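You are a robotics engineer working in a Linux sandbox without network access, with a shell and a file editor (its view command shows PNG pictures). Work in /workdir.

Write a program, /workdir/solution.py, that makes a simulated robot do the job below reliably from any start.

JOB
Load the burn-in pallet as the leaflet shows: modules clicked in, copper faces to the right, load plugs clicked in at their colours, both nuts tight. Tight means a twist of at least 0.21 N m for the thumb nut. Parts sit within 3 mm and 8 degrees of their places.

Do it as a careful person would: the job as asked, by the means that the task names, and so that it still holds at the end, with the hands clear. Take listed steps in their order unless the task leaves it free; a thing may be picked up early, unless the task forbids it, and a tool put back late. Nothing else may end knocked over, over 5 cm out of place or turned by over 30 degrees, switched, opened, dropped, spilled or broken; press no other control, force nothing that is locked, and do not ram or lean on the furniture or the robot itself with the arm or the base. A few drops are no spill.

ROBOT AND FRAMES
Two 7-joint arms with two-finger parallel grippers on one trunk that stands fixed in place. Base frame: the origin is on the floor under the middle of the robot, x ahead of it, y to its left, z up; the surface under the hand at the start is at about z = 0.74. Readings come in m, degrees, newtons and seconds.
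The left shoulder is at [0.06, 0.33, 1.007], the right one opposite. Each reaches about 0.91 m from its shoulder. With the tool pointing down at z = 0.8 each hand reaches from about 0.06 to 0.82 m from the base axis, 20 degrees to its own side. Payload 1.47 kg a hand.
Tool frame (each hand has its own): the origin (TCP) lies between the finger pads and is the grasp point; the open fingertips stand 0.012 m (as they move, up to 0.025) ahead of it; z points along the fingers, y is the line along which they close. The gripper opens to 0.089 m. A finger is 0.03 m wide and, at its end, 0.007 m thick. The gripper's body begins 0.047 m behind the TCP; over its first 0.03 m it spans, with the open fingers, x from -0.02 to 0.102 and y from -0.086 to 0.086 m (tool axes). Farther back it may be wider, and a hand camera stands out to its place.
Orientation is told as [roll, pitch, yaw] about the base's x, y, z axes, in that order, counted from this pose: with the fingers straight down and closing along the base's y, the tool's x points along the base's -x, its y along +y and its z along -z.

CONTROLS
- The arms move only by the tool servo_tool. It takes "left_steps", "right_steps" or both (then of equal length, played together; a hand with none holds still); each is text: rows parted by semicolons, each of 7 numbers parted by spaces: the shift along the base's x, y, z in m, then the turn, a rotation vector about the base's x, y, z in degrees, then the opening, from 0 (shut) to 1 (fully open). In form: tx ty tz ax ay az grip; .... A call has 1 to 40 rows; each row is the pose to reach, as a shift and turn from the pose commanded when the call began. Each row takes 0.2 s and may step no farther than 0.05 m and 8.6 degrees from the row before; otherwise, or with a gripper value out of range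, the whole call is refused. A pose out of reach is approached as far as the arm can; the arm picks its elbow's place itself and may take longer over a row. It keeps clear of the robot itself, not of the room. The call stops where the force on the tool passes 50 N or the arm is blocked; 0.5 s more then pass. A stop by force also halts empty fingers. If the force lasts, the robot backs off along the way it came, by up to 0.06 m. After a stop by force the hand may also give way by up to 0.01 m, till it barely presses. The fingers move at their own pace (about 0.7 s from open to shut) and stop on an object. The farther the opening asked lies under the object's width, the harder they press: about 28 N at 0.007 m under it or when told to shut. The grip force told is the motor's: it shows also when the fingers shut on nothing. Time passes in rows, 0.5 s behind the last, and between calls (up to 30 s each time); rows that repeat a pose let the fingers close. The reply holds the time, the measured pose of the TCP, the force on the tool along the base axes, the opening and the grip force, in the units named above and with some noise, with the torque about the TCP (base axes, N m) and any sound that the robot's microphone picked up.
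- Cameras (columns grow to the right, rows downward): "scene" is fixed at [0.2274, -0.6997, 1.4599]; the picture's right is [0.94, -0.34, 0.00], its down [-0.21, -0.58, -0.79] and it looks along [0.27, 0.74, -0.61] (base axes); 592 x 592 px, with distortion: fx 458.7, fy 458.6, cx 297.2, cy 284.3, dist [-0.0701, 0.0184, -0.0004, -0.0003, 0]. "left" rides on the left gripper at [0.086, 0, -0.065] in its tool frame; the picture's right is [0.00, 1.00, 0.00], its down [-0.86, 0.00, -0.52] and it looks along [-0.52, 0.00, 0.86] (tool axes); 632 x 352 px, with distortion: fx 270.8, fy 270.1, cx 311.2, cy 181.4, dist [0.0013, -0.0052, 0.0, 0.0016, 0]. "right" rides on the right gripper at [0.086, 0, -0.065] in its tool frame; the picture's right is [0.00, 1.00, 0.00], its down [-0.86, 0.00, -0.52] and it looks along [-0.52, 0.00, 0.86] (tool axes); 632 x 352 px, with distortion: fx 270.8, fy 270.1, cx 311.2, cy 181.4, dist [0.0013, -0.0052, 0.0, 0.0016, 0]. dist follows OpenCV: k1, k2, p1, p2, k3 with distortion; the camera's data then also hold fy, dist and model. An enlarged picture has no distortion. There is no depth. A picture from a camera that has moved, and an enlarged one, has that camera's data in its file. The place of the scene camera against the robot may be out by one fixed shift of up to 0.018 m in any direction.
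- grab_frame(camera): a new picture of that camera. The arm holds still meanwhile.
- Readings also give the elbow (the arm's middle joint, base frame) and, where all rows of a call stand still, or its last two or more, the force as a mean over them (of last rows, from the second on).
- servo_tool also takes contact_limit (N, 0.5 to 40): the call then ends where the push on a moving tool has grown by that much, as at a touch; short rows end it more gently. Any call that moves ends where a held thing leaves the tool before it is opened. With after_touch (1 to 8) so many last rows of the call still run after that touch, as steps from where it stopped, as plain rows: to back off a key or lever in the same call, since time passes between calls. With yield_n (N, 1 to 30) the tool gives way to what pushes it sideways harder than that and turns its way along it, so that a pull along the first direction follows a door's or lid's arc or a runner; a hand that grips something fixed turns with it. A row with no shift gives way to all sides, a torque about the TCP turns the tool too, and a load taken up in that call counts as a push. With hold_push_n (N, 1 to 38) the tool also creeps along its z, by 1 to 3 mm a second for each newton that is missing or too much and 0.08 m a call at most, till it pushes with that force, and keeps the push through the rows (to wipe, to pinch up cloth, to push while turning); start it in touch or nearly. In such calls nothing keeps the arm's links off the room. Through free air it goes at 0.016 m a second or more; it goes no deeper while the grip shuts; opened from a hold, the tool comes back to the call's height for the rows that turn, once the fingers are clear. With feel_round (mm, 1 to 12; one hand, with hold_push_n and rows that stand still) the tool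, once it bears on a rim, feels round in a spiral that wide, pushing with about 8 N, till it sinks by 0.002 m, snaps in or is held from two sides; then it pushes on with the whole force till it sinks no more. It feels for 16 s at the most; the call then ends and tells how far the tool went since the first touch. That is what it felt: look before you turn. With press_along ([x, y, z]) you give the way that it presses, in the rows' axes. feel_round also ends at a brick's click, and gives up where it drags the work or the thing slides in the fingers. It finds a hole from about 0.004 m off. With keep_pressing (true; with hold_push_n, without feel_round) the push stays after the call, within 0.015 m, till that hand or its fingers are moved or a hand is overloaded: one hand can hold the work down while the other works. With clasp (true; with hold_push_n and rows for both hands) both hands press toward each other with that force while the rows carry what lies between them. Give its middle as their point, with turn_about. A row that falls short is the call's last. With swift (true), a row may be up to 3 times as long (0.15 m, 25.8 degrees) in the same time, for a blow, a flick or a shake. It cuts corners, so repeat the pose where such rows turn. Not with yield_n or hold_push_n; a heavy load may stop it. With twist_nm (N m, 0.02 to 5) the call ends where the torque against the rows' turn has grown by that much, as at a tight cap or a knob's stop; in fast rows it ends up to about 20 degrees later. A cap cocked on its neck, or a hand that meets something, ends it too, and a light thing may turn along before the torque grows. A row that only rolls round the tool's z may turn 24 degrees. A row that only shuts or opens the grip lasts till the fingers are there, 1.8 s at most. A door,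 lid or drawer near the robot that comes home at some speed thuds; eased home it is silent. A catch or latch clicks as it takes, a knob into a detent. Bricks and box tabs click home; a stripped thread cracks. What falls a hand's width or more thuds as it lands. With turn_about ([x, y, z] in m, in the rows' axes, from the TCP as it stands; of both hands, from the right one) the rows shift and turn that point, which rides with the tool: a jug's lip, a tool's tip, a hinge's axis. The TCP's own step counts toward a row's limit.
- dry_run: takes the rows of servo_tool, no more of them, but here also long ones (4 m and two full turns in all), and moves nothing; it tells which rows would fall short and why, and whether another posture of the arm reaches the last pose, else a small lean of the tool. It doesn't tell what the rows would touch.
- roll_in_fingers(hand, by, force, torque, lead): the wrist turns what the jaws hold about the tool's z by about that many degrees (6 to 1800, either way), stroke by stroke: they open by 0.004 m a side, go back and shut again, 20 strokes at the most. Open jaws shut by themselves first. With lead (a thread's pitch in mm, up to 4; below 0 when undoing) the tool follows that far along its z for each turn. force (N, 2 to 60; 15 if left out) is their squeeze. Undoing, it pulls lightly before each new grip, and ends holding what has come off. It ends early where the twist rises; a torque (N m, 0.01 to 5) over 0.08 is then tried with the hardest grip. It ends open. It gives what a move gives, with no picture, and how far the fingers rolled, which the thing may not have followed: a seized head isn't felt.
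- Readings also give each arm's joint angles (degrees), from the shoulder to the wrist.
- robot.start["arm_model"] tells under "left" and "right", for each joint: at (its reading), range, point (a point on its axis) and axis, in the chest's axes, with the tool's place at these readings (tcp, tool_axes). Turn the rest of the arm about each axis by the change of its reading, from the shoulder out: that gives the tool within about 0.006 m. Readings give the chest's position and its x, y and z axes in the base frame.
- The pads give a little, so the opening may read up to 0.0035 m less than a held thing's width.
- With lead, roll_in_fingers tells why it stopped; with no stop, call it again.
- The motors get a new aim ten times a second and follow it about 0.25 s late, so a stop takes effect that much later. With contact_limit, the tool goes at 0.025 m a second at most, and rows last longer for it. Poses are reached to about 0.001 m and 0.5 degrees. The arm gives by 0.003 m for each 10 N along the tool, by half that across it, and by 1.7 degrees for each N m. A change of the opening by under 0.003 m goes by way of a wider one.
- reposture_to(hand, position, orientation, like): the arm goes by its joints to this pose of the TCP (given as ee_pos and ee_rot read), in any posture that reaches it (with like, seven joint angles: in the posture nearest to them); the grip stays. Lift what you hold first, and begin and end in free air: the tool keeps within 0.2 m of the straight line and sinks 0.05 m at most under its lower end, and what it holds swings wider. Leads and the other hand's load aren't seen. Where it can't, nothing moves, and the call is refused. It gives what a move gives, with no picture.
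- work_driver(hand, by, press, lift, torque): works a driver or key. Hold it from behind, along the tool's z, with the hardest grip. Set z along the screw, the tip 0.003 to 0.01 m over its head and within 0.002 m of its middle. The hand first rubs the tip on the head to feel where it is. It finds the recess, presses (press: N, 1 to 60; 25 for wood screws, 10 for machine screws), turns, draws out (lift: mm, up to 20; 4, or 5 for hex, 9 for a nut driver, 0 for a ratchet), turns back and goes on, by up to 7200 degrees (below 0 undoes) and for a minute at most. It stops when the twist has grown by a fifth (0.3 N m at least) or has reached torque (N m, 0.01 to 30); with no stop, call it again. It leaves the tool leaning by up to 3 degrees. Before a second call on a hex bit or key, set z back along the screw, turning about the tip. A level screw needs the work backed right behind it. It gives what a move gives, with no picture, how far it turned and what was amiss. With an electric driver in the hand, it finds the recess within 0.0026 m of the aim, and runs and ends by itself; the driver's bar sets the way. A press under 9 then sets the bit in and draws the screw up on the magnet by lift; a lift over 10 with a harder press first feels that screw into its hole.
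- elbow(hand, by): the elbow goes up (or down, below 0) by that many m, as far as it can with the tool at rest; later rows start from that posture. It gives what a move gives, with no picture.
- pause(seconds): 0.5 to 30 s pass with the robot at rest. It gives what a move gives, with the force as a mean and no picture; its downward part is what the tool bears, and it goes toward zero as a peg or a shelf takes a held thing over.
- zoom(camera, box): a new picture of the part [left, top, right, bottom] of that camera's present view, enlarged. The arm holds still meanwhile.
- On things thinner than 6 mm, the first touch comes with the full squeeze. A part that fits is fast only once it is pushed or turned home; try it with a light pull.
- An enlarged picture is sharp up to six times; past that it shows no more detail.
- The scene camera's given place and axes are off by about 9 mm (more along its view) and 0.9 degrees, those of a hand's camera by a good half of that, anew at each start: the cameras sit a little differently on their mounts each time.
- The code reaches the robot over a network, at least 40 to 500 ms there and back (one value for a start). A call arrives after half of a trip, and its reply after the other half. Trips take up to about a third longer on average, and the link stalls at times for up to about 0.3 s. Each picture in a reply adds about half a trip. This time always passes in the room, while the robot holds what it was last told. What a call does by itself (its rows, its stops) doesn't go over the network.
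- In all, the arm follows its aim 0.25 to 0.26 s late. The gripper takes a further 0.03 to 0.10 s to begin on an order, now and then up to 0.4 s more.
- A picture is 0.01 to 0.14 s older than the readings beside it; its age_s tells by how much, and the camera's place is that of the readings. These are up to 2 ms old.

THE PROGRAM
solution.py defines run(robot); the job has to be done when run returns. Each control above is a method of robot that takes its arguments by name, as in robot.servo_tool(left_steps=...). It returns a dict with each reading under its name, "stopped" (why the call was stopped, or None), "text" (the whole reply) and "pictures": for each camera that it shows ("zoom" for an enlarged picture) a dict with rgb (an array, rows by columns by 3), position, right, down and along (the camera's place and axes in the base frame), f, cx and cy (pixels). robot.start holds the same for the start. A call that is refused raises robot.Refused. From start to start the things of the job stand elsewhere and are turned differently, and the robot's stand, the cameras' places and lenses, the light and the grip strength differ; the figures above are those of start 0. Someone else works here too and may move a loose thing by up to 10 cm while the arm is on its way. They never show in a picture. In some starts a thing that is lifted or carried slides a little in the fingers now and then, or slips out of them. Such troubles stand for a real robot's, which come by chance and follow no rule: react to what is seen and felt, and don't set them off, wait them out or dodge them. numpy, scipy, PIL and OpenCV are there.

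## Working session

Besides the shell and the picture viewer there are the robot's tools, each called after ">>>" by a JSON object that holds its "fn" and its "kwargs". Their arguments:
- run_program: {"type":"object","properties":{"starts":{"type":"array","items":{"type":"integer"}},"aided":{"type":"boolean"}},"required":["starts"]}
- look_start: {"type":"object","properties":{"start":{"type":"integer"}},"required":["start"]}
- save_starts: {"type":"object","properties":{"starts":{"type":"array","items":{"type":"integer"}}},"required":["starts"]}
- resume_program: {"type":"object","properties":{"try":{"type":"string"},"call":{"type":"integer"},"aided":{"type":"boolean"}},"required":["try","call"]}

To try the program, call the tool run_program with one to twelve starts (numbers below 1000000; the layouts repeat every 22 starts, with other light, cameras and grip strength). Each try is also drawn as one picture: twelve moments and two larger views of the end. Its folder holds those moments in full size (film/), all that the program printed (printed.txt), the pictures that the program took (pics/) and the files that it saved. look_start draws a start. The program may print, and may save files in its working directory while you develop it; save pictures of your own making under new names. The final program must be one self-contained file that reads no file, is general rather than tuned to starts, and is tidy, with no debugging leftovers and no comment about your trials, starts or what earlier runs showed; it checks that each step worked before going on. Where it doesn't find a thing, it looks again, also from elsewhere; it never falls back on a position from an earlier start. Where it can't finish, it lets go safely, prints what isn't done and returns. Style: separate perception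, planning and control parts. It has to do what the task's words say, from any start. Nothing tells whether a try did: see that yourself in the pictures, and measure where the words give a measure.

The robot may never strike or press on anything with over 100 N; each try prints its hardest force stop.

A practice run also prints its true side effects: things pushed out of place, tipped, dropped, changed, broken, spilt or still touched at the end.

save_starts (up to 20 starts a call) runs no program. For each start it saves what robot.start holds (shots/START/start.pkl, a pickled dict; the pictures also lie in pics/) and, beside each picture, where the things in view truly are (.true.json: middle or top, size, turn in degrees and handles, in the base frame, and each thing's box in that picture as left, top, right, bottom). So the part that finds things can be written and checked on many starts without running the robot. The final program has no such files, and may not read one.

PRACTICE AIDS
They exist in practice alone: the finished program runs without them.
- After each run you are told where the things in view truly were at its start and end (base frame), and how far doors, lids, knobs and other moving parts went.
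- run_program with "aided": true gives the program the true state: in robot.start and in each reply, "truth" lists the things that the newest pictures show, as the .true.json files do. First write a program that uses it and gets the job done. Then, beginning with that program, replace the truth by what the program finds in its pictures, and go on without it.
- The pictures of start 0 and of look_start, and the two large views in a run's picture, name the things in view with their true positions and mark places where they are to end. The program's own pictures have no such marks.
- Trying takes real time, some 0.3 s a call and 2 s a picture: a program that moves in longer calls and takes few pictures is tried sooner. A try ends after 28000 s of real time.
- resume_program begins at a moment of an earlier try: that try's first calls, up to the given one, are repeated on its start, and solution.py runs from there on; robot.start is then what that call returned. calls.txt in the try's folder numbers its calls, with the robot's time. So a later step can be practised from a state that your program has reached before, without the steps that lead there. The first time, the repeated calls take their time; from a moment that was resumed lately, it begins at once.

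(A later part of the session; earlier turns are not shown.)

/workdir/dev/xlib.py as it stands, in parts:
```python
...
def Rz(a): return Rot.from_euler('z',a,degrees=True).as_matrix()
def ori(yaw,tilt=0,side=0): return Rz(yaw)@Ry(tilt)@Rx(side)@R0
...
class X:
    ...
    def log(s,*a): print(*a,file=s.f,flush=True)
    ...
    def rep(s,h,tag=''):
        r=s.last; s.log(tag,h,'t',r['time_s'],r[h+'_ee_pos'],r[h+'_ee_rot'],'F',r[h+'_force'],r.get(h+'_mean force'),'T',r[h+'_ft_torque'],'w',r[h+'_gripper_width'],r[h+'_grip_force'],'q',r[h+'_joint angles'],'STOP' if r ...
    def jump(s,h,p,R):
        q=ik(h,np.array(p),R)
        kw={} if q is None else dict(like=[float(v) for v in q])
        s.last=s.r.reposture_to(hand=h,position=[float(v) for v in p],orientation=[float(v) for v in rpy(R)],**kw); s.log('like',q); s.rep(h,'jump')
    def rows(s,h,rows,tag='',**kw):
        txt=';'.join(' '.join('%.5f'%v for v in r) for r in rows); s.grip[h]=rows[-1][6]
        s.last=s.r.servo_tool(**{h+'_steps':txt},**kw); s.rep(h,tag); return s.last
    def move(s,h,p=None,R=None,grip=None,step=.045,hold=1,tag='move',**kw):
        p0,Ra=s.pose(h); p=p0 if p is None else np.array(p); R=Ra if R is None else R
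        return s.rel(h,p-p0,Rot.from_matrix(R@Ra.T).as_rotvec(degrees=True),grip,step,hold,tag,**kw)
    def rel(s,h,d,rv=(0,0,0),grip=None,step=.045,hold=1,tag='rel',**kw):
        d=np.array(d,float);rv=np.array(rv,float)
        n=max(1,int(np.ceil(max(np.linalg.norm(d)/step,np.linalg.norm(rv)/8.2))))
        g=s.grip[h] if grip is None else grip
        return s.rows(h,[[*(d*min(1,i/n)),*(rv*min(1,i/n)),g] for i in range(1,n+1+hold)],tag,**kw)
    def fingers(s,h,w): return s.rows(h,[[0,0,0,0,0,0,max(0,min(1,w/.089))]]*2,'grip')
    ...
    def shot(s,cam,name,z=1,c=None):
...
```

```bash
cd /workdir; cat dev/ba.py dev/fit_pallet.py dev/fit_parts.py dev/sheet.py; cat solution.py
```

```text
"""Bundle adjustment with free dimensions (development)."""
import os;os.environ['OPENBLAS_NUM_THREADS']='1'
import sys,itertools,pickle,cv2,numpy as np
from scipy.spatial.transform import Rotation
from scipy.optimize import least_squares
from scipy import ndimage
np.set_printoptions(precision=4,suppress=True,linewidth=200)
exec(open('/workdir/src/10_geometry.py').read()); exec(open('/workdir/dev/shapes_dev.py').read())
R0=np.diag([-1.,1,-1])
NOM=Pose([.086,0,-.065],np.c_[[0,1,0],[-.8563,0,-.5165],[-.5165,0,.8563]])
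def cam_given(s,src):
    if src=='cam':
        C=np.c_[s['right'],s['down'],s['along']];u,_,v=np.linalg.svd(C);return Pose(s['position'],u@v)
    r=s['reading'];h=s['cam'];return Pose(r[h+'_ee_pos'],Rotation.from_euler('xyz',r[h+'_ee_rot'],degrees=True).as_matrix()@R0)*NOM
def proj(s,C,P,fs=0):
    v=(P-C.p)@C.R; return np.c_[s['cx']+s['f']*(1+fs)*v[:,0]/v[:,2],s['cy']+s['f']*(1+fs)*v[:,1]/v[:,2]]
def search(img,uv,n,con,reach):
    o=np.arange(-reach-3,reach+3.01,.5);t=n[:,::-1]*[-1,1];prof=0
    for k in (-1.,0,1.):
        q=(uv+k*t)[:,None]+o[None,:,None]*n[:,None];prof=prof+cv2.remap(img,q[...,0].astype('f4'),q[...,1].astype('f4'),cv2.INTER_LINEAR,borderMode=cv2.BORDER_REPLICATE)/3
    d=ndimage.gaussian_filter1d(prof,1.8,axis=1,order=1)*2
    s=np.where(con[:,None]!=0,np.maximum(0,con[:,None]*d.mean(2)),np.sqrt((d**2).mean(2)))
    pk=np.zeros_like(s,bool);pk[:,1:-1]=(s[:,1:-1]>s[:,:-2])&(s[:,1:-1]>=s[:,2:]);pk&=np.abs(o)<=reach
    sc=np.where(pk,s/(s+4)*np.exp(-.5*(o/reach)**2),0);i=np.clip(sc.argmax(1),1,len(o)-2);r=np.arange(len(i))
    a,b,c=s[r,i-1],s[r,i],s[r,i+1]
    off=o[i]+.5*np.clip(.5*(a-c)/np.minimum(a-2*b+c,-1e-6),-1,1)
    return off,np.where(sc[r,i]>0,b*b/(b*b+9),0)
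def adjust(shots,build,dims,free,pose,mount,src='cam',fit_mount=True,fit_f=False,reaches=(6,4,3,2,1.5,1,1),pose_free=(0,1,2,5),verbose=True):
    """mount: 7 numbers. dims: dict. Numeric Jacobians by dims on the same sample points."""
    dims=dict(dims);mount=np.array(mount,float)
    for rm in reaches:
        sh=build(dims);D=[]
        for k in free:
            s2=build({**dims,k:dims[k]+1e-4});assert len(s2.points)==len(sh.points),k
            s2.solids=s2.solids[:0];D.append(s2)
        J=[];res=[];W=[];per=[]
        for s in shots:
            C=cam_given(s,src)*Pose().nudged(mount[:6]);eye=pose.inverse()(C.p)
            P,T,A,con=sh.seen_from(eye);X=pose(P);uv=proj(s,C,X,mount[6]);z=(X-C.p)@C.R[:,2]
            t=unit(proj(s,C,pose(P+1e-4*T),mount[6])-uv);n=t[:,::-1]*[-1,1]
            n*=np.sign(((proj(s,C,pose(P+1e-4*A),mount[6])-uv)*n).sum(1)+1e-12)[:,None]
            H,Wd=s['rgb'].shape[:2];ok=(uv[:,0]>4)&(uv[:,0]<Wd-5)&(uv[:,1]>4)&(uv[:,1]<H-5)&(z>0)
            if ok.sum()<5: per.append(0);continue
            px=s['f']/np.median(z[ok])*1e-3;reach=max(2.,rm*px)
            off,w=search(s['rgb'].astype('f4'),uv[ok],n[ok],con[ok],reach)
            f=lambda uv2:((uv2-uv)*n).sum(1)[ok]
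            cols=[]
            for i in pose_free: cols.append(f(proj(s,C,pose.nudged(np.eye(6)[i]*1e-6)(P),mount[6]))/1e-6)
            for i in range(6): cols.append(f(proj(s,C*Pose().nudged(np.eye(6)[i]*1e-6),X,mount[6]))/1e-6*fit_mount)
            cols.append(f(proj(s,C,X,mount[6]+1e-6))/1e-6*fit_f)
            for s2 in D:
                (s2.seen_from(eye) if s2.radius.any() and not np.array_equal(s2.radius,sh.radius) else None);P2=s2._all[sh._keep] if not np.array_equal(s2.radius,sh.radius) else P+(s2.points-sh.points)[sh._keep];cols.append(f(proj(s,C,pose(P2),mount[6]))/1e-4 if len(P2)==len(P) else np.zeros(ok.sum()))
            J.append(np.array(cols).T/px);res.append(off/px);W.append(w);per.append(round(float(np.median(np.abs(off[w>.3]))/px),2))
            s['_dbg']=(uv[ok],n[ok],off,w)
        J=np.vstack(J);res=np.hstack(res);W=np.hstack(W);x=np.zeros(J.shape[1])
        for it in range(10):
            w=W/(1+((res-J@x)/(.25*rm))**2)
            x=np.linalg.solve((J*w[:,None]).T@J+np.eye(len(x))*.05,(J*w[:,None]).T@res)
        tw=np.zeros(6);k=len(pose_free);tw[list(pose_free)]=x[:k];pose=pose.nudged(tw);mount+=x[k:k+7]
        for i,kk in enumerate(free): dims[kk]+=x[k+7+i]
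    if verbose:
        print('pose',pose.p,rotation_vector(pose.R),'mount mm',mount[:3]*1e3,'deg',np.degrees(mount[3:6]),'f',mount[6]);print({k:round(float(dims[k]),2) for k in free});print(per)
    return dims,pose,mount
def overlay(s,scale=1):
    im=cv2.resize(s['rgb'],None,fx=scale,fy=scale,interpolation=cv2.INTER_CUBIC)
    if '_dbg' in s:
        for (u,v),w in zip(s['_dbg'][0],s['_dbg'][3]): cv2.circle(im,(int(((u+.5)*scale-.5)*16),int(((v+.5)*scale-.5)*16)),14,(255,0,255) if w>.3 else (255,255,0),-1,cv2.LINE_AA,4)
    return im
import sys; sys.path.insert(0,'/workdir/dev')
from ba import *; from sheet import sheet
def build(d):
    g=type('D',(),d);s=Shape(3.013);zb=g.zb
    s.solid((-170,-85,0),(170,85,zb))
    s.rectangle((0,0,zb),(g.hx,0,0),(0,g.hy,0))
    for sx in (-1,1):
        for sy in (-1,1): s.circle((sx*g.scx,sy*g.scy,g.scz),g.scr,contrast=-1)
        s.rod((sx*g.stx,g.sty,zb+10),(sx*g.stx,g.sty,80),g.str_)
        s.circle((sx*g.stx,g.sty,g.stz),g.st2)
    for i in range(-2,3):
        x=i*g.pitch
        s.solid((x-g.sw,g.sy-g.sd,zb),(x+g.sw,g.sy+g.sd,g.sz));s.rectangle((x,g.sy,g.sz),(g.sw,0,0),(0,g.sd,0))
        for k in (-1,1): s.circle((x+k*g.hp,g.sy,g.sz),g.hr,contrast=1)
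        s.rectangle((x,g.ly,zb),(g.lw,0,0),(0,g.ld,0))
        for k in (-3,-1,1,3): s.circle((x,g.my+k*g.cp,g.cz),g.cr)
        for k in (-1,1):
            s.line((x+k*g.fw,g.my-20,g.fz),(x+k*g.fw,g.my+20,g.fz),k*X_AXIS,Z_AXIS,contrast=-1)
            for m in (-1,1):
                ys=sorted([g.my+m*g.w0,g.my+m*g.w1]);xs=sorted([x+k*(g.ww-3),x+k*g.ww])
                s.solid((xs[0],ys[0],zb),(xs[1],ys[1],g.wz))
                s.line((x+k*g.ww,ys[0],g.wz),(x+k*g.ww,ys[1],g.wz),k*X_AXIS,Z_AXIS,contrast=-1)
                s.line((x+k*g.wc,ys[0],g.wz),(x+k*g.wc,ys[1],g.wz),k*X_AXIS,Z_AXIS) if g.inner else 0
            ys=sorted([g.my+k*(g.w1-3),g.my+k*g.w1]);s.solid((x-g.ww,ys[0],zb),(x+g.ww,ys[1],g.wz))
            s.line((x-12,g.my+k*g.w1,g.wz),(x+12,g.my+k*g.w1,g.wz),k*Y_AXIS,Z_AXIS,contrast=-1)
    return s.finish()
D=dict(zb=10,hx=170,hy=85,scx=162,scy=76.5,scz=11,scr=3,stx=151,sty=25,str_=4,stz=106,st2=3.5,pitch=52.8,sw=18,sd=10,sy=-58,sz=26,hp=9.5,hr=2.5,ly=-77,lw=18,ld=6,my=25,cp=10,cz=13,cr=1.6,fw=13.8,fz=13,ww=13.8,w0=21,w1=48.5,wz=28,wc=11.7,inner=0)
D.update(hx=169,hy=84,scx=160,scy=75,scz=10.5,scr=2.8,stx=150,sty=25,str_=3.85,stz=102,st2=3,pitch=52,sz=25.5,hr=2.15,ly=-76,lw=18.1,ld=6.1,cz=14,cr=1.5,fw=13.6,fz=13.4,ww=13.9,w1=48.9,wz=29.8)
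if __name__=='__main__':
  for run,p in (('004_start0',flat_pose(.604,.122,.74,-91)),('004_start3',flat_pose(.6,.125,.74,-93))):
    S=pickle.load(open(f'runs/{run}/shots.pkl','rb'));sh=[S[i] for i in (1,2,3,4,5,6,7,9,11,12,14,15,16)]
    big=[S[i] for i in (1,9,11,14,15)]
    d,p,m=adjust(big,build,D,[],p,np.zeros(7),reaches=(10,8,6,6,4,4,3,3,2,2,1,1),pose_free=(0,1,2,5))
    free=['scz','str_','stz','st2','sz','sw','sd','cz','fw','fz','ww','w1','wz','hx','hy','lw','ld']
    d,p,m=adjust(sh,build,d,free,p,m,reaches=(1.5,1,1))
    for src in ('cam','tool'):
        print(src);_,p2,m2=adjust(big,build,d,[],p,m,src=src,reaches=(1.5,1,1,1),pose_free=range(6))
        for s in big:
            _,p3,_=adjust([s],build,d,[],p2,m2,src=src,fit_mount=False,reaches=(1,1),pose_free=range(6),verbose=False)
            print('    ',(p3.p-p2.p)*1e3,rotation_vector(p3.R@p2.R.T))
    adjust(sh,build,d,[],p,m,reaches=(1,),verbose=False)
  sheet([overlay(S[i],1.5) for i in (2,11,12,16)],2,'/tmp/m.png')
import sys; sys.path.insert(0,'/workdir/dev')
from ba import *; from sheet import sheet
S=pickle.load(open('runs/005_start22/shots.pkl','rb'));M=pickle.load(open('dev/m22.pkl','rb'))
G=lambda d:type('D',(),d)
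def module(d):
    g=G(d);s=Shape(2.017);s.box((-g.a,-g.l,0),(9,g.l,g.h),radius=1)
    s.rectangle((g.lx,g.ly,g.h),(g.lw,0,0),(0,g.ll,0),contrast=-1)
    s.line((g.cx,g.c0,g.h),(g.cx,g.c1,g.h),X_AXIS,Z_AXIS);s.line((4,g.c1,g.h),(10,g.c1,g.h),Y_AXIS,Z_AXIS);s.line((8,g.c0,g.h),(10,g.c0,g.h),-Y_AXIS,Z_AXIS,contrast=-1)
    s.line((g.px,-44,g.h-1),(g.px,30,g.h-1),X_AXIS,Z_AXIS)
    return s.finish()
def sink(d):
    g=G(d);s=Shape(2.017)
    for i in range(-3,4):
        y=i*g.p;s.solid((-g.w,y-g.t,38),(g.w,y+g.t,g.h))
        for k in (-1,1):
            s.solid(*sorted([(k*13,y-g.t,0),(k*g.w,y+g.t,38)]))
            s.line((-g.w,y+k*g.t,g.h),(g.w,y+k*g.t,g.h),k*Y_AXIS,Z_AXIS,contrast=-1)
            s.line((k*g.w,y-g.t,g.h),(k*g.w,y+g.t,g.h),k*X_AXIS,Z_AXIS)
    e=3*g.p+g.t
    s.solid((-13,-20,g.cz),(13,20,38))
    for k in (-1,1):
        s.solid(*sorted([(k*g.c,-20,0),(k*13,20,38)]))
        for m in (-1,1):
            s.line((k*g.w,m*e,0),(k*g.w,m*e,g.h),k*X_AXIS,m*Y_AXIS)
            s.line((k*g.c,m*e,3),(k*g.c,m*e,g.cz),-k*X_AXIS,m*Y_AXIS)
            s.line((k*g.c,m*e,0),(k*g.w,m*e,0),-Z_AXIS,m*Y_AXIS)
        s.line((-g.c,k*e,g.cz),(g.c,k*e,g.cz),-Z_AXIS,k*Y_AXIS)
    return s.finish()
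def plug(d):   # lying: x width, y toward the top end, z up
    g=G(d);s=Shape(1.517);s.box((-g.w,-g.l,0),(g.w,g.l,g.h),radius=g.r)
    for k in (-1,1):
        s.rod((k*g.p,-g.l-1,g.pz),(k*g.p,-g.l-10,g.pz),g.pr)
        s.line((k*g.p-.5,-g.e,g.pz),(k*g.p+.5,-g.e,g.pz),-Y_AXIS,Z_AXIS)
    return s.finish()
def cyl(d):
    g=G(d);s=Shape(1.517);s.circle((0,0,g.h),g.r,rim=True);s.circle((0,0,g.h),g.hr,contrast=1);s.circle((0,0,0),g.r,-Z_AXIS,rim=True);s.rod((0,0,1),(0,0,g.h-1),g.r);k=g.r*.7;s.solid((-k,-k,0),(k,k,g.h))
    return s.finish()
def rack(d):
    g=G(d);s=Shape(2.517);s.solid((-g.w,-g.l,0),(g.w,g.l,g.h));s.rectangle((0,0,g.h),(g.w,0,0),(0,g.l,0),contrast=-1)
    for i in (-2,-1,1,2):
        for k in (-1,1): s.circle((k*9.5,i*g.p,g.h),g.hr,contrast=1)
    s.box((-16,-8,g.h),(16,8,g.top),radius=1.5,bottom=False)
    return s.finish()
def bar(d):
    g=G(d);s=Shape(3.017);s.solid((-g.l,-g.w,0),(g.l,g.w,g.h));s.rectangle((0,0,g.h),(g.l,0,0),(0,g.w,0))
    for k in (-1,1): s.circle((k*g.p,0,g.h),g.hr,contrast=1)
    return s.finish()
def ray(s,uv,z):
    C=cam_given(s,'cam')*Pose().nudged(M[s['cam']][:6]);v=C.R@[(uv[0]-s['cx'])/s['f'],(uv[1]-s['cy'])/s['f'],1];return C.p+v*(z-C.p[2])/v[2]
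n=ray(S[4],(130,268),.753);k=ray(S[8],(310,195),.79);print(n,k)
jobs=[(module,dict(a=9,l=45,h=42,lx=0,ly=0,lw=7.5,ll=41,cx=10.5,c0=32,c1=45,px=10),flat_pose(.489,.388,.741,87),range(41,46),'a l h lx ly lw ll cx c0 c1 px'),
(sink,dict(p=6.5,t=.8,w=19,h=54,c=10,cz=35),flat_pose(.424,.03,.741,-160),range(15,19),'p t w h c cz'),
(plug,dict(w=16,l=14,h=16,r=1.5,p=9.5,pz=8,pr=2,e=28),flat_pose(.570,-.309,.741,-98),range(11,15),'w l h p pz pr e'),
(cyl,dict(r=13,h=12,hr=4),flat_pose(n[0],n[1],.741),(4,5,6,7,8,9,10),'r h hr'),
(cyl,dict(r=11,h=66,hr=5),flat_pose(.604,.51,.741),(46,47,48),'r h hr'),
(rack,dict(w=20,l=92,h=21,p=38,hr=3,top=49),flat_pose(k[0],k[1],.741,0),(8,9,10),'w l h p hr top'),
(bar,dict(l=165,w=14,h=12,p=150,hr=5),flat_pose(.723,.13,.741,-90),(49,50,51,52,54),'l w h p hr')]
ims=[]
for b,d,p,idx,free in jobs:
    print(b.__name__);sh=[S[i] for i in idx];m=M[sh[0]['cam']];pf=(0,1) if b is cyl else (0,1,5)
    _,p,_=adjust(sh,b,d,[],p,m,fit_mount=False,reaches=(5,4,3,2,2) if b is not sink else (2,2,2),pose_free=pf,verbose=False)
    adjust(sh,b,d,free.split(),p,m,fit_mount=False,reaches=(3,2,2,1.5,1,1,1) if b is not sink else (1.5,1.5,1,1),pose_free=pf)
    ims+=[overlay(s) for s in sh[:2]]
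sheet(ims[:12],3,'/tmp/m.png')
import sys,pickle,cv2,numpy as np
def sheet(ims,cols,path,labels=None):
    h=max(i.shape[0] for i in ims);w=max(i.shape[1] for i in ims);rows=(len(ims)+cols-1)//cols
    M=np.zeros((rows*h,cols*w,3),np.uint8)
    for k,im in enumerate(ims):
        im=np.ascontiguousarray(im if im.ndim==3 else np.dstack([im]*3)).copy()
        if labels: cv2.putText(im,str(labels[k]),(4,14),0,.5,(255,255,0),1)
        M[k//cols*h:k//cols*h+im.shape[0],k%cols*w:k%cols*w+im.shape[1]]=im
    cv2.imwrite(path,M[...,::-1])
if __name__=='__main__':
    S=pickle.load(open(sys.argv[1]+'/shots.pkl','rb'));cols=int(sys.argv[2])
    idx=eval('list(%s)'%sys.argv[3]) if len(sys.argv)>3 else range(len(S))
    sheet([S[i]['rgb'] for i in idx],cols,'/tmp/m.png',['%d %s'%(i,S[i]['name']) for i in idx])
import sys; sys.path.insert(0,'/workdir/dev')
from xlib import *
def run(robot):
    x=X(robot); x.log(time.time())
    T={}
    for t in robot.start['truth']: T.setdefault(t['name'],[]).append(t)
    P=np.array(T['burn-in pallet'][0]['centre']); P[2]=.752; P+=[-.04,-.05,0]
    x.jump('left',[.4,.5,1.05],ori(180,10))
    x.jump('right',*x.view_pose(P,.3,ori(215,31)))
    for yaw,t,d in ((215,31,.3),(300,5,.27),(215,-10,.24),(130,5,.27)):
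        x.look('right',P,d,ori(yaw,t)); x.shot('right','cal',1.1)
    N=np.array([.605,-.205,.746])
    for yaw,t in ((130,-20),(200,31)):
        x.look('right',N,.17,ori(yaw,t)); x.shot('right','nut',4); x.shot('right','nutw',1.01)
    K=np.array([.68,-.17,.76])
    for yaw,t in ((200,-10),(110,0),(180,31)):
        x.look('right',K,.22,ori(yaw,t)); x.shot('right','rack',1.6)
    Y=np.array(T['yellow load plug'][0]['centre'])
    for yaw,t in ((172,31),(172,-15),(90,-15),(40,0)):
        x.look('right',Y,.18,ori(yaw,t)); x.shot('right','plug',3.5)
    H=np.array(T['heat sink'][1]['centre']); a=T['heat sink'][1]['yaw']
    for yaw,t in ((a+270,-20),(a+270,25),(a+360,-15),(a+400,-15)):
        x.look('right',H,.19,ori(yaw,t)); x.shot('right','sink',2.5)
    x.move('right',[.45,-.25,1.0],ori(150,0))
    x.jump('right',[.5,-.2,1.0],ori(90,-50))
    x.jump('left',[.5,.12,.9],ori(180,0))
    for yaw,w in ((180,.089),(180,.03),(90,.03),(90,.089),(90,0.0),(45,.05)):
        x.move('left',[.5,.12,.9],ori(yaw,0),grip=w/.089,hold=4); x.last=robot.pause(seconds=.5)
        x.shot_at('right','grip',1.01,[.5,.12,.95]); x.shot_at('right','grip',2.5,[.5,.12,.93]); x.shot('left','own',1.01)
    x.move('left',[.5,.3,1.0],ori(150,0),grip=1)
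    x.jump('right',[.4,-.5,1.05],ori(180,10))
    P+=[0,.1,0]
    for yaw,t,d in ((160,31,.3),(245,5,.27),(160,-10,.24),(75,5,.27)):
        x.look('left',P,d,ori(yaw,t)); x.shot('left','cal',1.1)
    M=np.array(T['power module'][1]['centre'])
    for yaw,t in ((87,-15),(130,0),(177,31),(177,-15),(267,-15)):
        x.look('left',M,.2,ori(yaw,t)); x.shot('left','mod',2.5)
    M=np.array(T['long sleeve'][0]['centre'])
    for yaw,t in ((200,-15),(200,31),(110,0)):
        x.look('left',M,.2,ori(yaw,t)); x.shot('left','sleeve',2.5)
    M=np.array(T['locking bar'][0]['centre'])
    for yaw,t in ((180,31),(120,20)):
        x.look('left',M,.22,ori(yaw,t)); x.shot('left','bar',1.01); x.shot_at('left','bar',5,M+[0,.15,0])
    x.look('left',P+[.06,.1,.07],.17,ori(150,-10)); x.shot_at('left','stud',4,[.632,.271,.835])
    x.move('left',[.65,.15,1.1],ori(180,55)); x.last=robot.pause(seconds=.5); x.shot('left','leaflet',1.01)
    x.move('left',[.6,.35,1.1],ori(150,50)); x.last=robot.pause(seconds=.5); x.shot('left','leaflet',1.01)
    x.log(time.time())
```

View /workdir/start0/pics/000_scene.png

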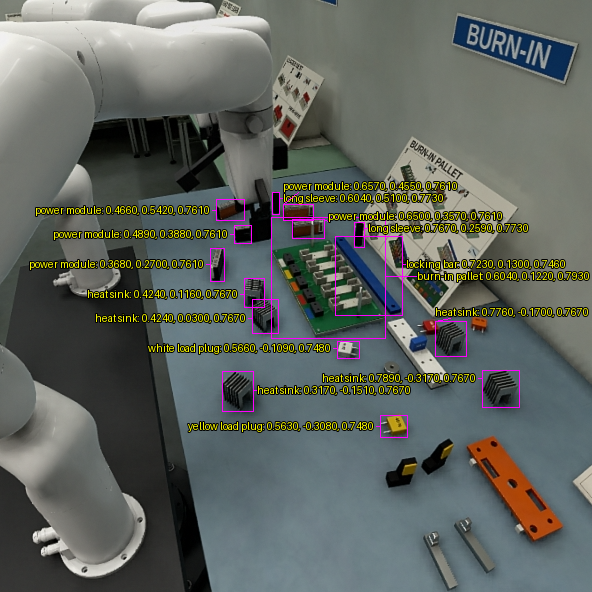

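```bash
cd /workdir; python3 dev/sheet.py runs/005_start22 3 "(0,1,4,8,11,15,41,46,49,53,54,55)"; ls runs/005_start22 shots/3; python3 - <<'E'
import pickle
s=pickle.load(open('shots/3/start.pkl','rb'))
print([k for k in s]); print(s['text'][:1500])
E
```

```text
runs/005_start22:
calls.txt
film
film.png
log.txt
pics
printed.txt
shots.pkl
solution.py

shots/3:
pics
start.pkl
['stopped', 'text', 'time_s', 'left_ee_pos', 'left_ee_rot', 'left_force', 'left_ft_torque', 'left_gripper_width', 'left_grip_force', 'left_joint angles', 'left_elbow', 'right_ee_pos', 'right_ee_rot', 'right_force', 'right_ft_torque', 'right_gripper_width', 'right_grip_force', 'right_joint angles', 'right_elbow', 'chest position', 'chest axes', 'pictures', 'arm_model']
time_s: 0.0
left_ee_pos: [0.3567, 0.2948, 1.0919]
left_ee_rot: [0.0, 0.0, 0.0]
left_force: [-0.1, 0.6, -1.2]
left_ft_torque: [0.01, -0.01, 0.05]
left_gripper_width: 0.0885
left_grip_force: 0.1
left_joint angles: [56.7, -43.9, -31.6, 126.2, -21.3, 92.9, -148.4]
left_elbow: [-0.0072, 0.4902, 1.2467]
right_ee_pos: [0.3817, -0.0882, 1.1102]
right_ee_rot: [0.0, 0.0, 0.0]
right_force: [1.3, 0.9, -0.5]
right_ft_torque: [0.02, -0.02, 0.01]
right_gripper_width: 0.0886
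right_grip_force: 0.1
right_joint angles: [45.3, -14.3, -7.1, 108.2, -1.8, 86.0, -141.5]
right_elbow: [0.0487, -0.3513, 1.305]
chest position: [0.0, 0.0, 1.007]
chest axes: [[1.0, 0.0004, 0.0], [-0.0004, 1.0, 0.0], [0.0, 0.0, 1.0]]
```

View /tmp/m.png

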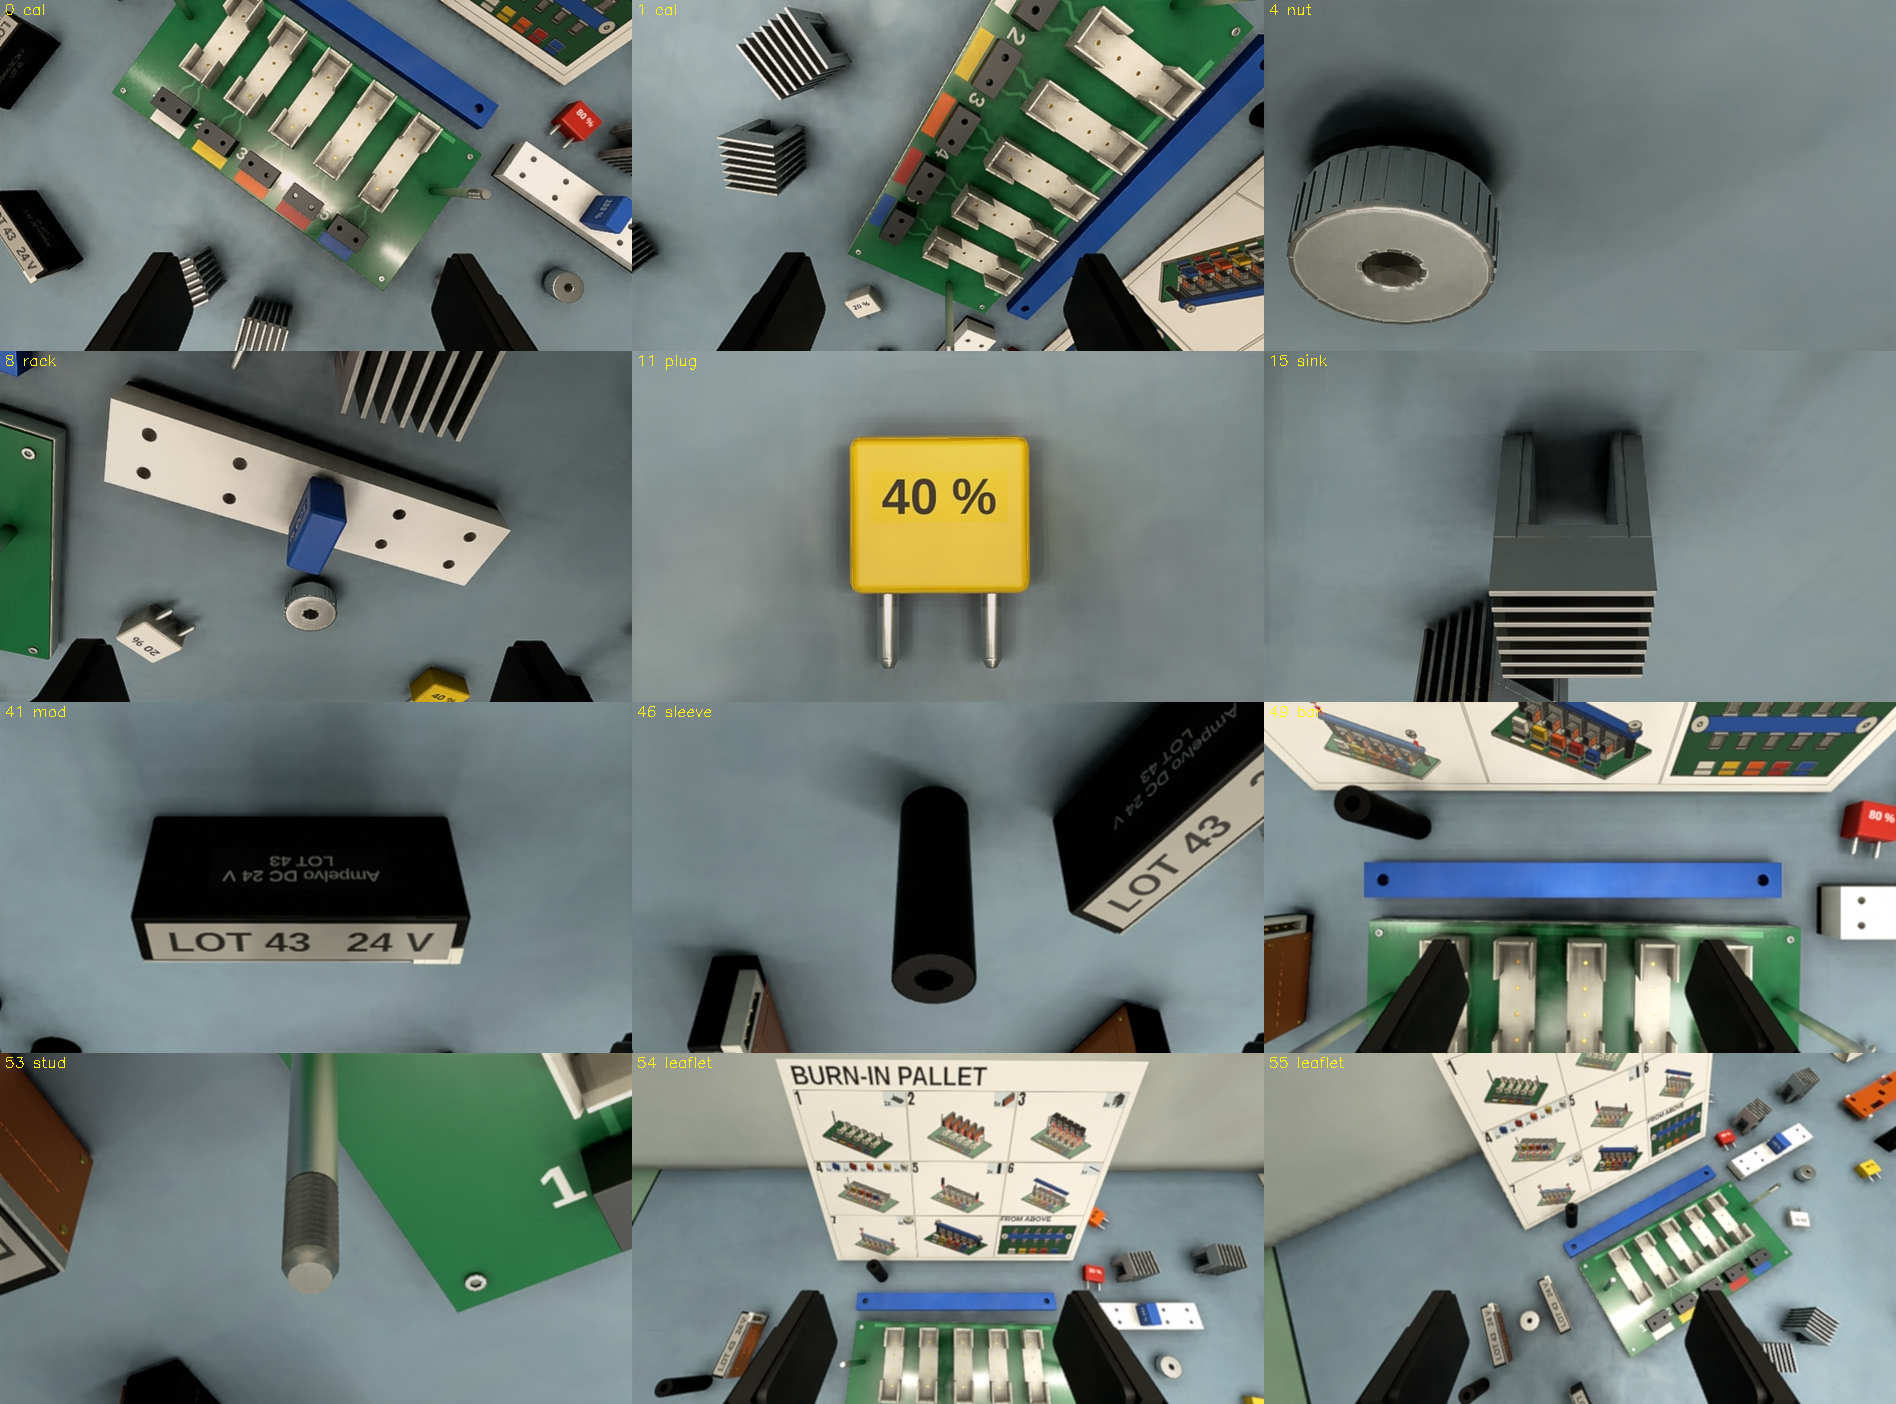

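```bash
cd /workdir; cat dev/cal22.py; python3 dev/cal22.py; python3 dev/fit_parts.py; python3 - <<'E'
import pickle
S=pickle.load(open('runs/005_start22/shots.pkl','rb'))
seen={}
for s in S:
    for t in s['truth'] or []:
        seen[(t['name'],tuple(t['centre']))]=t
for k,t in sorted(seen.items()): print(t['name'],t['centre'],t.get('yaw'),t.get('size'),[k for k in t if k not in('name','centre','yaw','size','box')])
E
```

```text
import sys; sys.path.insert(0,'/workdir/dev')
from fit_pallet import *
D.update(zb=12,scz=12.9,stz=104,sz=27.6,cz=16.1,fz=15.5,wz=31.9,hx=168.8,hy=83.9)
S=pickle.load(open('runs/005_start22/shots.pkl','rb'));M={}
for h,idx in (('right',range(4)),('left',range(37,41))):
    d,p,M[h]=adjust([S[i] for i in idx],build,D,[],flat_pose(.604,.122,.74,-91),np.zeros(7),reaches=(10,8,6,6,4,4,3,3,2,2,1,1,1),pose_free=(0,1,2,5))
pickle.dump(M,open('dev/m22.pkl','wb'))
def plane(s,F,xr,yr,res):
    X,Y=np.meshgrid(np.arange(xr[0],xr[1],res),np.arange(yr[0],yr[1],res))
    P=F(np.c_[X.ravel(),Y.ravel(),0*X.ravel()]*1e-3);C=cam_given(s,'cam')*Pose().nudged(M[s['cam']][:6])
    uv=proj(s,C,P).reshape(*X.shape,2).astype('f4');im=cv2.remap(s['rgb'],uv[...,0],uv[...,1],cv2.INTER_CUBIC)
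    im=(255*(im/255.)**.55).astype('u1');ov=im.copy()
    for x in range(int(xr[0]),int(xr[1]),20): cv2.line(ov,(int((x-xr[0])/res),0),(int((x-xr[0])/res),2000),(255,0,0));cv2.putText(im,str(x),(int((x-xr[0])/res),26),0,.33,(255,255,0))
    for y in range(int(yr[0]),int(yr[1]),20): cv2.line(ov,(0,int((y-yr[0])/res)),(2000,int((y-yr[0])/res)),(255,0,0));cv2.putText(im,str(y),(0,int((y-yr[0])/res)),0,.33,(255,255,0))
    return cv2.addWeighted(im,.75,ov,.25,0)
ims=[];lab=[]
for i,ax,xr,yr,res in ((22,0,(-100,140),(-180,60),.4),(25,1,(-120,120),(-180,60),.4),(28,1,(-120,120),(-180,60),.4),(23,0,(-40,120),(-100,40),.27),(26,1,(-80,80),(-100,40),.27),(29,1,(-80,80),(-100,40),.27)):
    s=S[i];r=s['reading'];T=Pose(r['left_ee_pos'],Rotation.from_euler('xyz',r['left_ee_rot'],degrees=True).as_matrix()@R0)
    u=np.eye(3)[ax];F=T*Pose(R=np.c_[u,Z_AXIS,np.cross(u,Z_AXIS)])
    ims.append(plane(s,F,xr,yr,res));lab.append('w=%.4f'%r['left_gripper_width'])
sheet(ims,3,'/tmp/m.png',lab)
pose [0.604  0.1222 0.7415] [ -0.      -0.     -90.7199] mount mm [-0.105  -0.8694  6.3222] deg [ 0.2768 -0.0144 -0.3986] f 0.0
{}
[0.15, 0.14, 0.15, 0.13]
pose [0.6038 0.1231 0.7409] [ -0.      -0.     -90.5996] mount mm [-1.7798  2.0728  4.8315] deg [ 0.0415  0.646  -0.3791] f 0.0
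{}
[0.27, 0.26, 0.15, 0.27]
[ 0.6211 -0.1842  0.753 ] [ 0.6982 -0.1627  0.79  ]
module
pose [0.4881 0.3891 0.741 ] [ 0.      0.     87.6245] mount mm [-1.7798  2.0728  4.8315] deg [ 0.0415  0.646  -0.3791] f 0.0
{'a': 9.96, 'l': 44.62, 'h': 40.11, 'lx': -0.03, 'ly': 0.08, 'lw': 7.59, 'll': 41.13, 'cx': 9.78, 'c0': 31.53, 'c1': 44.81, 'px': 8.83}
[0.1, 0.16, 0.09, 0.12, 0.18]
sink
pose [0.4242 0.0302 0.741 ] [  -0.       -0.     -159.8728] mount mm [-0.105  -0.8694  6.3222] deg [ 0.2768 -0.0144 -0.3986] f 0.0
{'p': 6.48, 't': 0.9, 'w': 18.86, 'h': 52.76, 'c': 10.76, 'cz': 33.08}
[0.05, 0.07, 0.27, 0.14]
plug
pose [ 0.5699 -0.3092  0.741 ] [ -0.      -0.     -97.4055] mount mm [-0.105  -0.8694  6.3222] deg [ 0.2768 -0.0144 -0.3986] f 0.0
{'w': 15.82, 'l': 13.87, 'h': 14.61, 'p': 9.47, 'pz': 7.99, 'pr': 0.62, 'e': 27.51}
[0.07, 0.06, 0.06, 0.17]
cyl
pose [ 0.6248 -0.1899  0.741 ] [0. 0. 0.] mount mm [-0.105  -0.8694  6.3222] deg [ 0.2768 -0.0144 -0.3986] f 0.0
{'r': 14.34, 'h': 16.38, 'hr': 4.41}
[0.3, 0.24, 0.08, 0.15, 0.2, 0.18, 0.1]
cyl
pose [0.6031 0.5099 0.741 ] [0. 0. 0.] mount mm [-1.7798  2.0728  4.8315] deg [ 0.0415  0.646  -0.3791] f 0.0
{'r': 10.85, 'h': 64.26, 'hr': 4.79}
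[0.06, 0.21, 0.05]
rack
pose [ 0.6979 -0.1649  0.741 ] [0.     0.     0.2415] mount mm [-0.105  -0.8694  6.3222] deg [ 0.2768 -0.0144 -0.3986] f 0.0
{'w': 19.96, 'l': 91.9, 'h': 19.46, 'p': 37.98, 'hr': 2.94, 'top': 47.09}
[0.07, 0.09, 0.04]
bar
pose [0.7222 0.1307 0.741 ] [  0.       0.     -89.6553] mount mm [-1.7798  2.0728  4.8315] deg [ 0.0415  0.646  -0.3791] f 0.0
{'l': 163.84, 'w': 13.75, 'h': 10.64, 'p': 149.22, 'hr': 4.45}
[0.2, 0.23, 0.13, 0.3, 0.13]
burn-in pallet [0.604, 0.122, 0.793] -91.0 [0.34, 0.17, 0.106] ['tilt', 'foot_top_z']
heat sink [0.317, -0.151, 0.767] 35.0 [0.038, 0.041, 0.054] ['tilt', 'foot_top_z']
heat sink [0.424, 0.03, 0.767] -160.0 [0.038, 0.041, 0.054] ['tilt', 'foot_top_z']
heat sink [0.424, 0.116, 0.767] -30.0 [0.038, 0.041, 0.054] ['tilt', 'foot_top_z']
heat sink [0.776, -0.17, 0.767] -174.0 [0.038, 0.041, 0.054] ['tilt', 'foot_top_z']
heat sink [0.789, -0.317, 0.767] 173.0 [0.038, 0.041, 0.054] ['tilt', 'foot_top_z']
locking bar [0.723, 0.13, 0.746] -90.0 [0.33, 0.028, 0.012] ['tilt', 'foot_top_z']
long sleeve [0.604, 0.51, 0.773] -125.0 [0.022, 0.022, 0.066] ['tilt', 'foot_top_z']
long sleeve [0.767, 0.259, 0.773] 113.0 [0.022, 0.022, 0.066] ['tilt', 'foot_top_z']
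power module [0.368, 0.27, 0.761] 160.0 [0.02, 0.09, 0.042] ['tilt', 'foot_top_z']
power module [0.466, 0.542, 0.761] -68.0 [0.02, 0.09, 0.042] ['tilt', 'foot_top_z']
power module [0.489, 0.388, 0.761] 87.0 [0.02, 0.09, 0.042] ['tilt', 'foot_top_z']
power module [0.65, 0.357, 0.761] -95.0 [0.02, 0.09, 0.042] ['tilt', 'foot_top_z']
power module [0.657, 0.455, 0.761] -101.0 [0.02, 0.09, 0.042] ['tilt', 'foot_top_z']
white load plug [0.566, -0.109, 0.748] -125.0 [0.032, 0.016, 0.042] ['tilt', 'foot_top_z']
yellow load plug [0.563, -0.308, 0.748] 82.0 [0.032, 0.016, 0.042] ['tilt', 'foot_top_z']
```

```bash
cd /workdir; cat > solution.py <<'E'
import sys; sys.path.insert(0,'/workdir/dev')
from xlib import *
PY=-90.7; PP=np.array([.604,.1222,.74])
def pal(x,y,z): return PP+Rz(PY)@np.array([x,y,z])*1e-3
def run(robot):
    x=X(robot); x.log(time.time())
    def txt():
        t=[l for l in x.last['text'].split('\n') if not l.startswith(('left_','right_','chest','time_s','left joints','right joints'))]
        if t: x.log('    TEXT',t)
    def down(h,dz,lim,tag,step=.005):
        x.rel(h,[0,0,-dz],step=step,contact_limit=lim,tag=tag); txt()
    x.jump('right',[.4,-.45,1.0],ori(180,0))
    h='left'
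    x.jump(h,[.65,.357,.88],ori(175,0)); x.fingers(h,.045)
    x.move(h,[.65,.357,.74+.042-.024+.025],ori(175,0)); x.fingers(h,0); txt(); x.shot(h,'held',1.01)
    x.rel(h,[0,0,.09]); txt()
    R=ori(PY+270,0); top=17+42-24+25
    x.move(h,pal(0,25,top+70),R); x.move(h,pal(0,25,top+25),R); x.shot(h,'above',1.01)
    for dx,dy,da in ((0,0,0),(1.5,0,0),(-1.5,0,0),(2.5,0,0),(0,1.5,0),(0,-2.5,0),(0,0,3)):
        x.move(h,pal(dx,25+dy,top+22),ori(PY+270+da,0)); down(h,.03,6,'try %s %s %s'%(dx,dy,da)); x.last=robot.pause(seconds=.5); x.rep(h,'   pause'); x.rel(h,[0,0,.02])
    x.move(h,pal(0,25,top+22),R); down(h,.03,5,'final')
    for k in range(9):
        x.rows(h,[[0,0,-.0015,0,0,0,0]]*3,'push'); txt()
        if x.last['left_force'][2]>40: break
    x.shot(h,'in',1.01)
    x.rel(h,[0,0,.008],step=.002,tag='ease'); txt()
    x.fingers(h,.04); x.rel(h,[0,0,.08]); x.shot(h,'in2',1.01)
    # sleeve 1
    x.move(h,[.604,.51,.92],ori(200,0),grip=.5); x.move(h,[.604,.51,.74+.066],ori(200,0)); x.fingers(h,0); txt()
    x.rel(h,[0,0,.13]); R=ori(179,0); x.move(h,pal(-150,25,66+115),R); x.shot(h,'sleeve',1.01)
    for dx,dy in ((1,0),(2,0),(3,0),(0,2),(0,-2),(0,0)):
        x.move(h,pal(-150+dx,25+dy,66+110),R); down(h,.016,4,'sleeve %s %s'%(dx,dy)); x.rel(h,[0,0,.014])
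    down(h,.11,5,'sleeve down'); x.fingers(h,.05); x.rel(h,[0,0,.1]); x.shot(h,'sleeve2',1.01)
    x.move(h,[.45,.45,1.0],ori(190,0))
    # heat sink
    h='right'
    x.move(h,[.4242,.0302,.92],ori(200,0),grip=.07/.089); x.move(h,[.4242,.0302,.74+.054-.016+.024],ori(200.1,0)); x.fingers(h,0); txt()
    x.rel(h,[0,0,.12]); R=ori(PY+360,0); top=24.6+54-16+24
    x.move(h,pal(0,25,top+80),R); x.move(h,pal(0,25,top+42),R); x.shot(h,'sink',1.01)
    for dx,dy,da in ((1,0,0),(2,0,0),(3,0,0),(-2,0,0),(0,0,4),(0,0,0)):
        x.move(h,pal(dx,25+dy,top+40),ori(PY+360+da,0)); down(h,.05,5,'sink %s %s %s'%(dx,dy,da)); x.rel(h,[0,0,.02])
    down(h,.03,10,'sink final'); x.fingers(h,.06); x.rel(h,[0,0,.08]); x.shot(h,'sink2',1.01)
    # blue plug from the rack
    x.move(h,[.6979,-.1649,.93],ori(180,0),grip=.04/.089); x.move(h,[.6979,-.1649,.74+.049-.02+.025],ori(180.2,0)); x.fingers(h,0); txt()
    x.rel(h,[0,0,.02],step=.005); txt(); x.rel(h,[0,0,.1]); R=ori(PY+360,0); top=29.2+28-20+25
    x.move(h,pal(104,-58,top+80),R); x.move(h,pal(104,-58,top+20),R); x.shot(h,'plug',1.01)
    for dx,dy,da in ((1,0,0),(2,0,0),(-1,0,0),(-2,0,0),(0,1,0),(0,-1,0),(0,2,0),(0,-2,0),(0,0,6),(0,0,0)):
        x.move(h,pal(104+dx,-58+dy,top+18),ori(PY+360+da,0)); down(h,.03,4,'plug %s %s %s'%(dx,dy,da)); x.rel(h,[0,0,.016])
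    down(h,.03,4,'plug final')
    for k in range(9):
        x.rows(h,[[0,0,-.0015,0,0,0,0]]*3,'push'); txt()
        if x.last['right_force'][2]>35: break
    x.rel(h,[0,0,.008],step=.002,tag='ease'); txt()
    x.fingers(h,.03); x.rel(h,[0,0,.1]); x.shot(h,'plug2',1.01)
    x.log(time.time())
E
```

```text
(no output)
```

>>> {"fn": "run_program", "kwargs": {"starts": [22], "aided": true}}

```text
start 22: the program ran to its end; ended at 227 s after 164 calls; force stops 4, the hardest at 79 N; side effects: none; picture: runs/006_start22/film.png
truly, at the start (base frame, m): burn-in pallet middle [0.604, 0.122, 0.793], turned -91.0 degrees; locking bar middle [0.723, 0.13, 0.746], turned -90.0 degrees; heat sink middle [0.424, 0.116, 0.767], turned -30.0 degrees; heat sink middle [0.424, 0.03, 0.767], turned -160.0 degrees; heat sink middle [0.317, -0.151, 0.767], turned 35.0 degrees; heat sink middle [0.789, -0.317, 0.767], turned 173.0 degrees; heat sink middle [0.776, -0.17, 0.767], turned -174.0 degrees; long sleeve middle [0.604, 0.51, 0.773], turned -125.0 degrees; long sleeve middle [0.767, 0.259, 0.773], turned 113.0 degrees; power module middle [0.368, 0.27, 0.761], turned 160.0 degrees; power module middle [0.489, 0.388, 0.761], turned 87.0 degrees; power module middle [0.466, 0.542, 0.761], turned -68.0 degrees; power module middle [0.65, 0.357, 0.761], turned -95.0 degrees; power module middle [0.657, 0.455, 0.761], turned -101.0 degrees; white load plug middle [0.566, -0.109, 0.748], turned -125.0 degrees; yellow load plug middle [0.563, -0.308, 0.748], turned 82.0 degrees
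truly, at the end (base frame, m): burn-in pallet middle [0.594, -0.025, 0.793], turned -99.0 degrees; locking bar middle [0.723, 0.13, 0.746], turned -90.0 degrees; heat sink middle [0.424, 0.116, 0.767], turned -30.0 degrees; heat sink middle [0.619, 0.118, 0.837], turned -91.0 degrees; heat sink middle [0.317, -0.151, 0.767], turned 35.0 degrees; heat sink middle [0.789, -0.317, 0.767], turned 173.0 degrees; heat sink middle [0.776, -0.17, 0.767], turned -174.0 degrees; long sleeve middle [0.63, 0.272, 0.773], turned -146.0 degrees; long sleeve middle [0.767, 0.259, 0.773], turned 113.0 degrees; power module middle [0.368, 0.27, 0.761], turned 160.0 degrees; power module middle [0.489, 0.388, 0.761], turned 87.0 degrees; power module middle [0.466, 0.542, 0.761], turned -68.0 degrees; power module middle [0.609, 0.119, 0.799], turned -91.0 degrees; power module middle [0.657, 0.455, 0.761], turned -101.0 degrees; white load plug middle [0.554, -0.207, 0.748], turned -99.0 degrees; yellow load plug middle [0.563, -0.308, 0.748], turned 82.0 degrees
```

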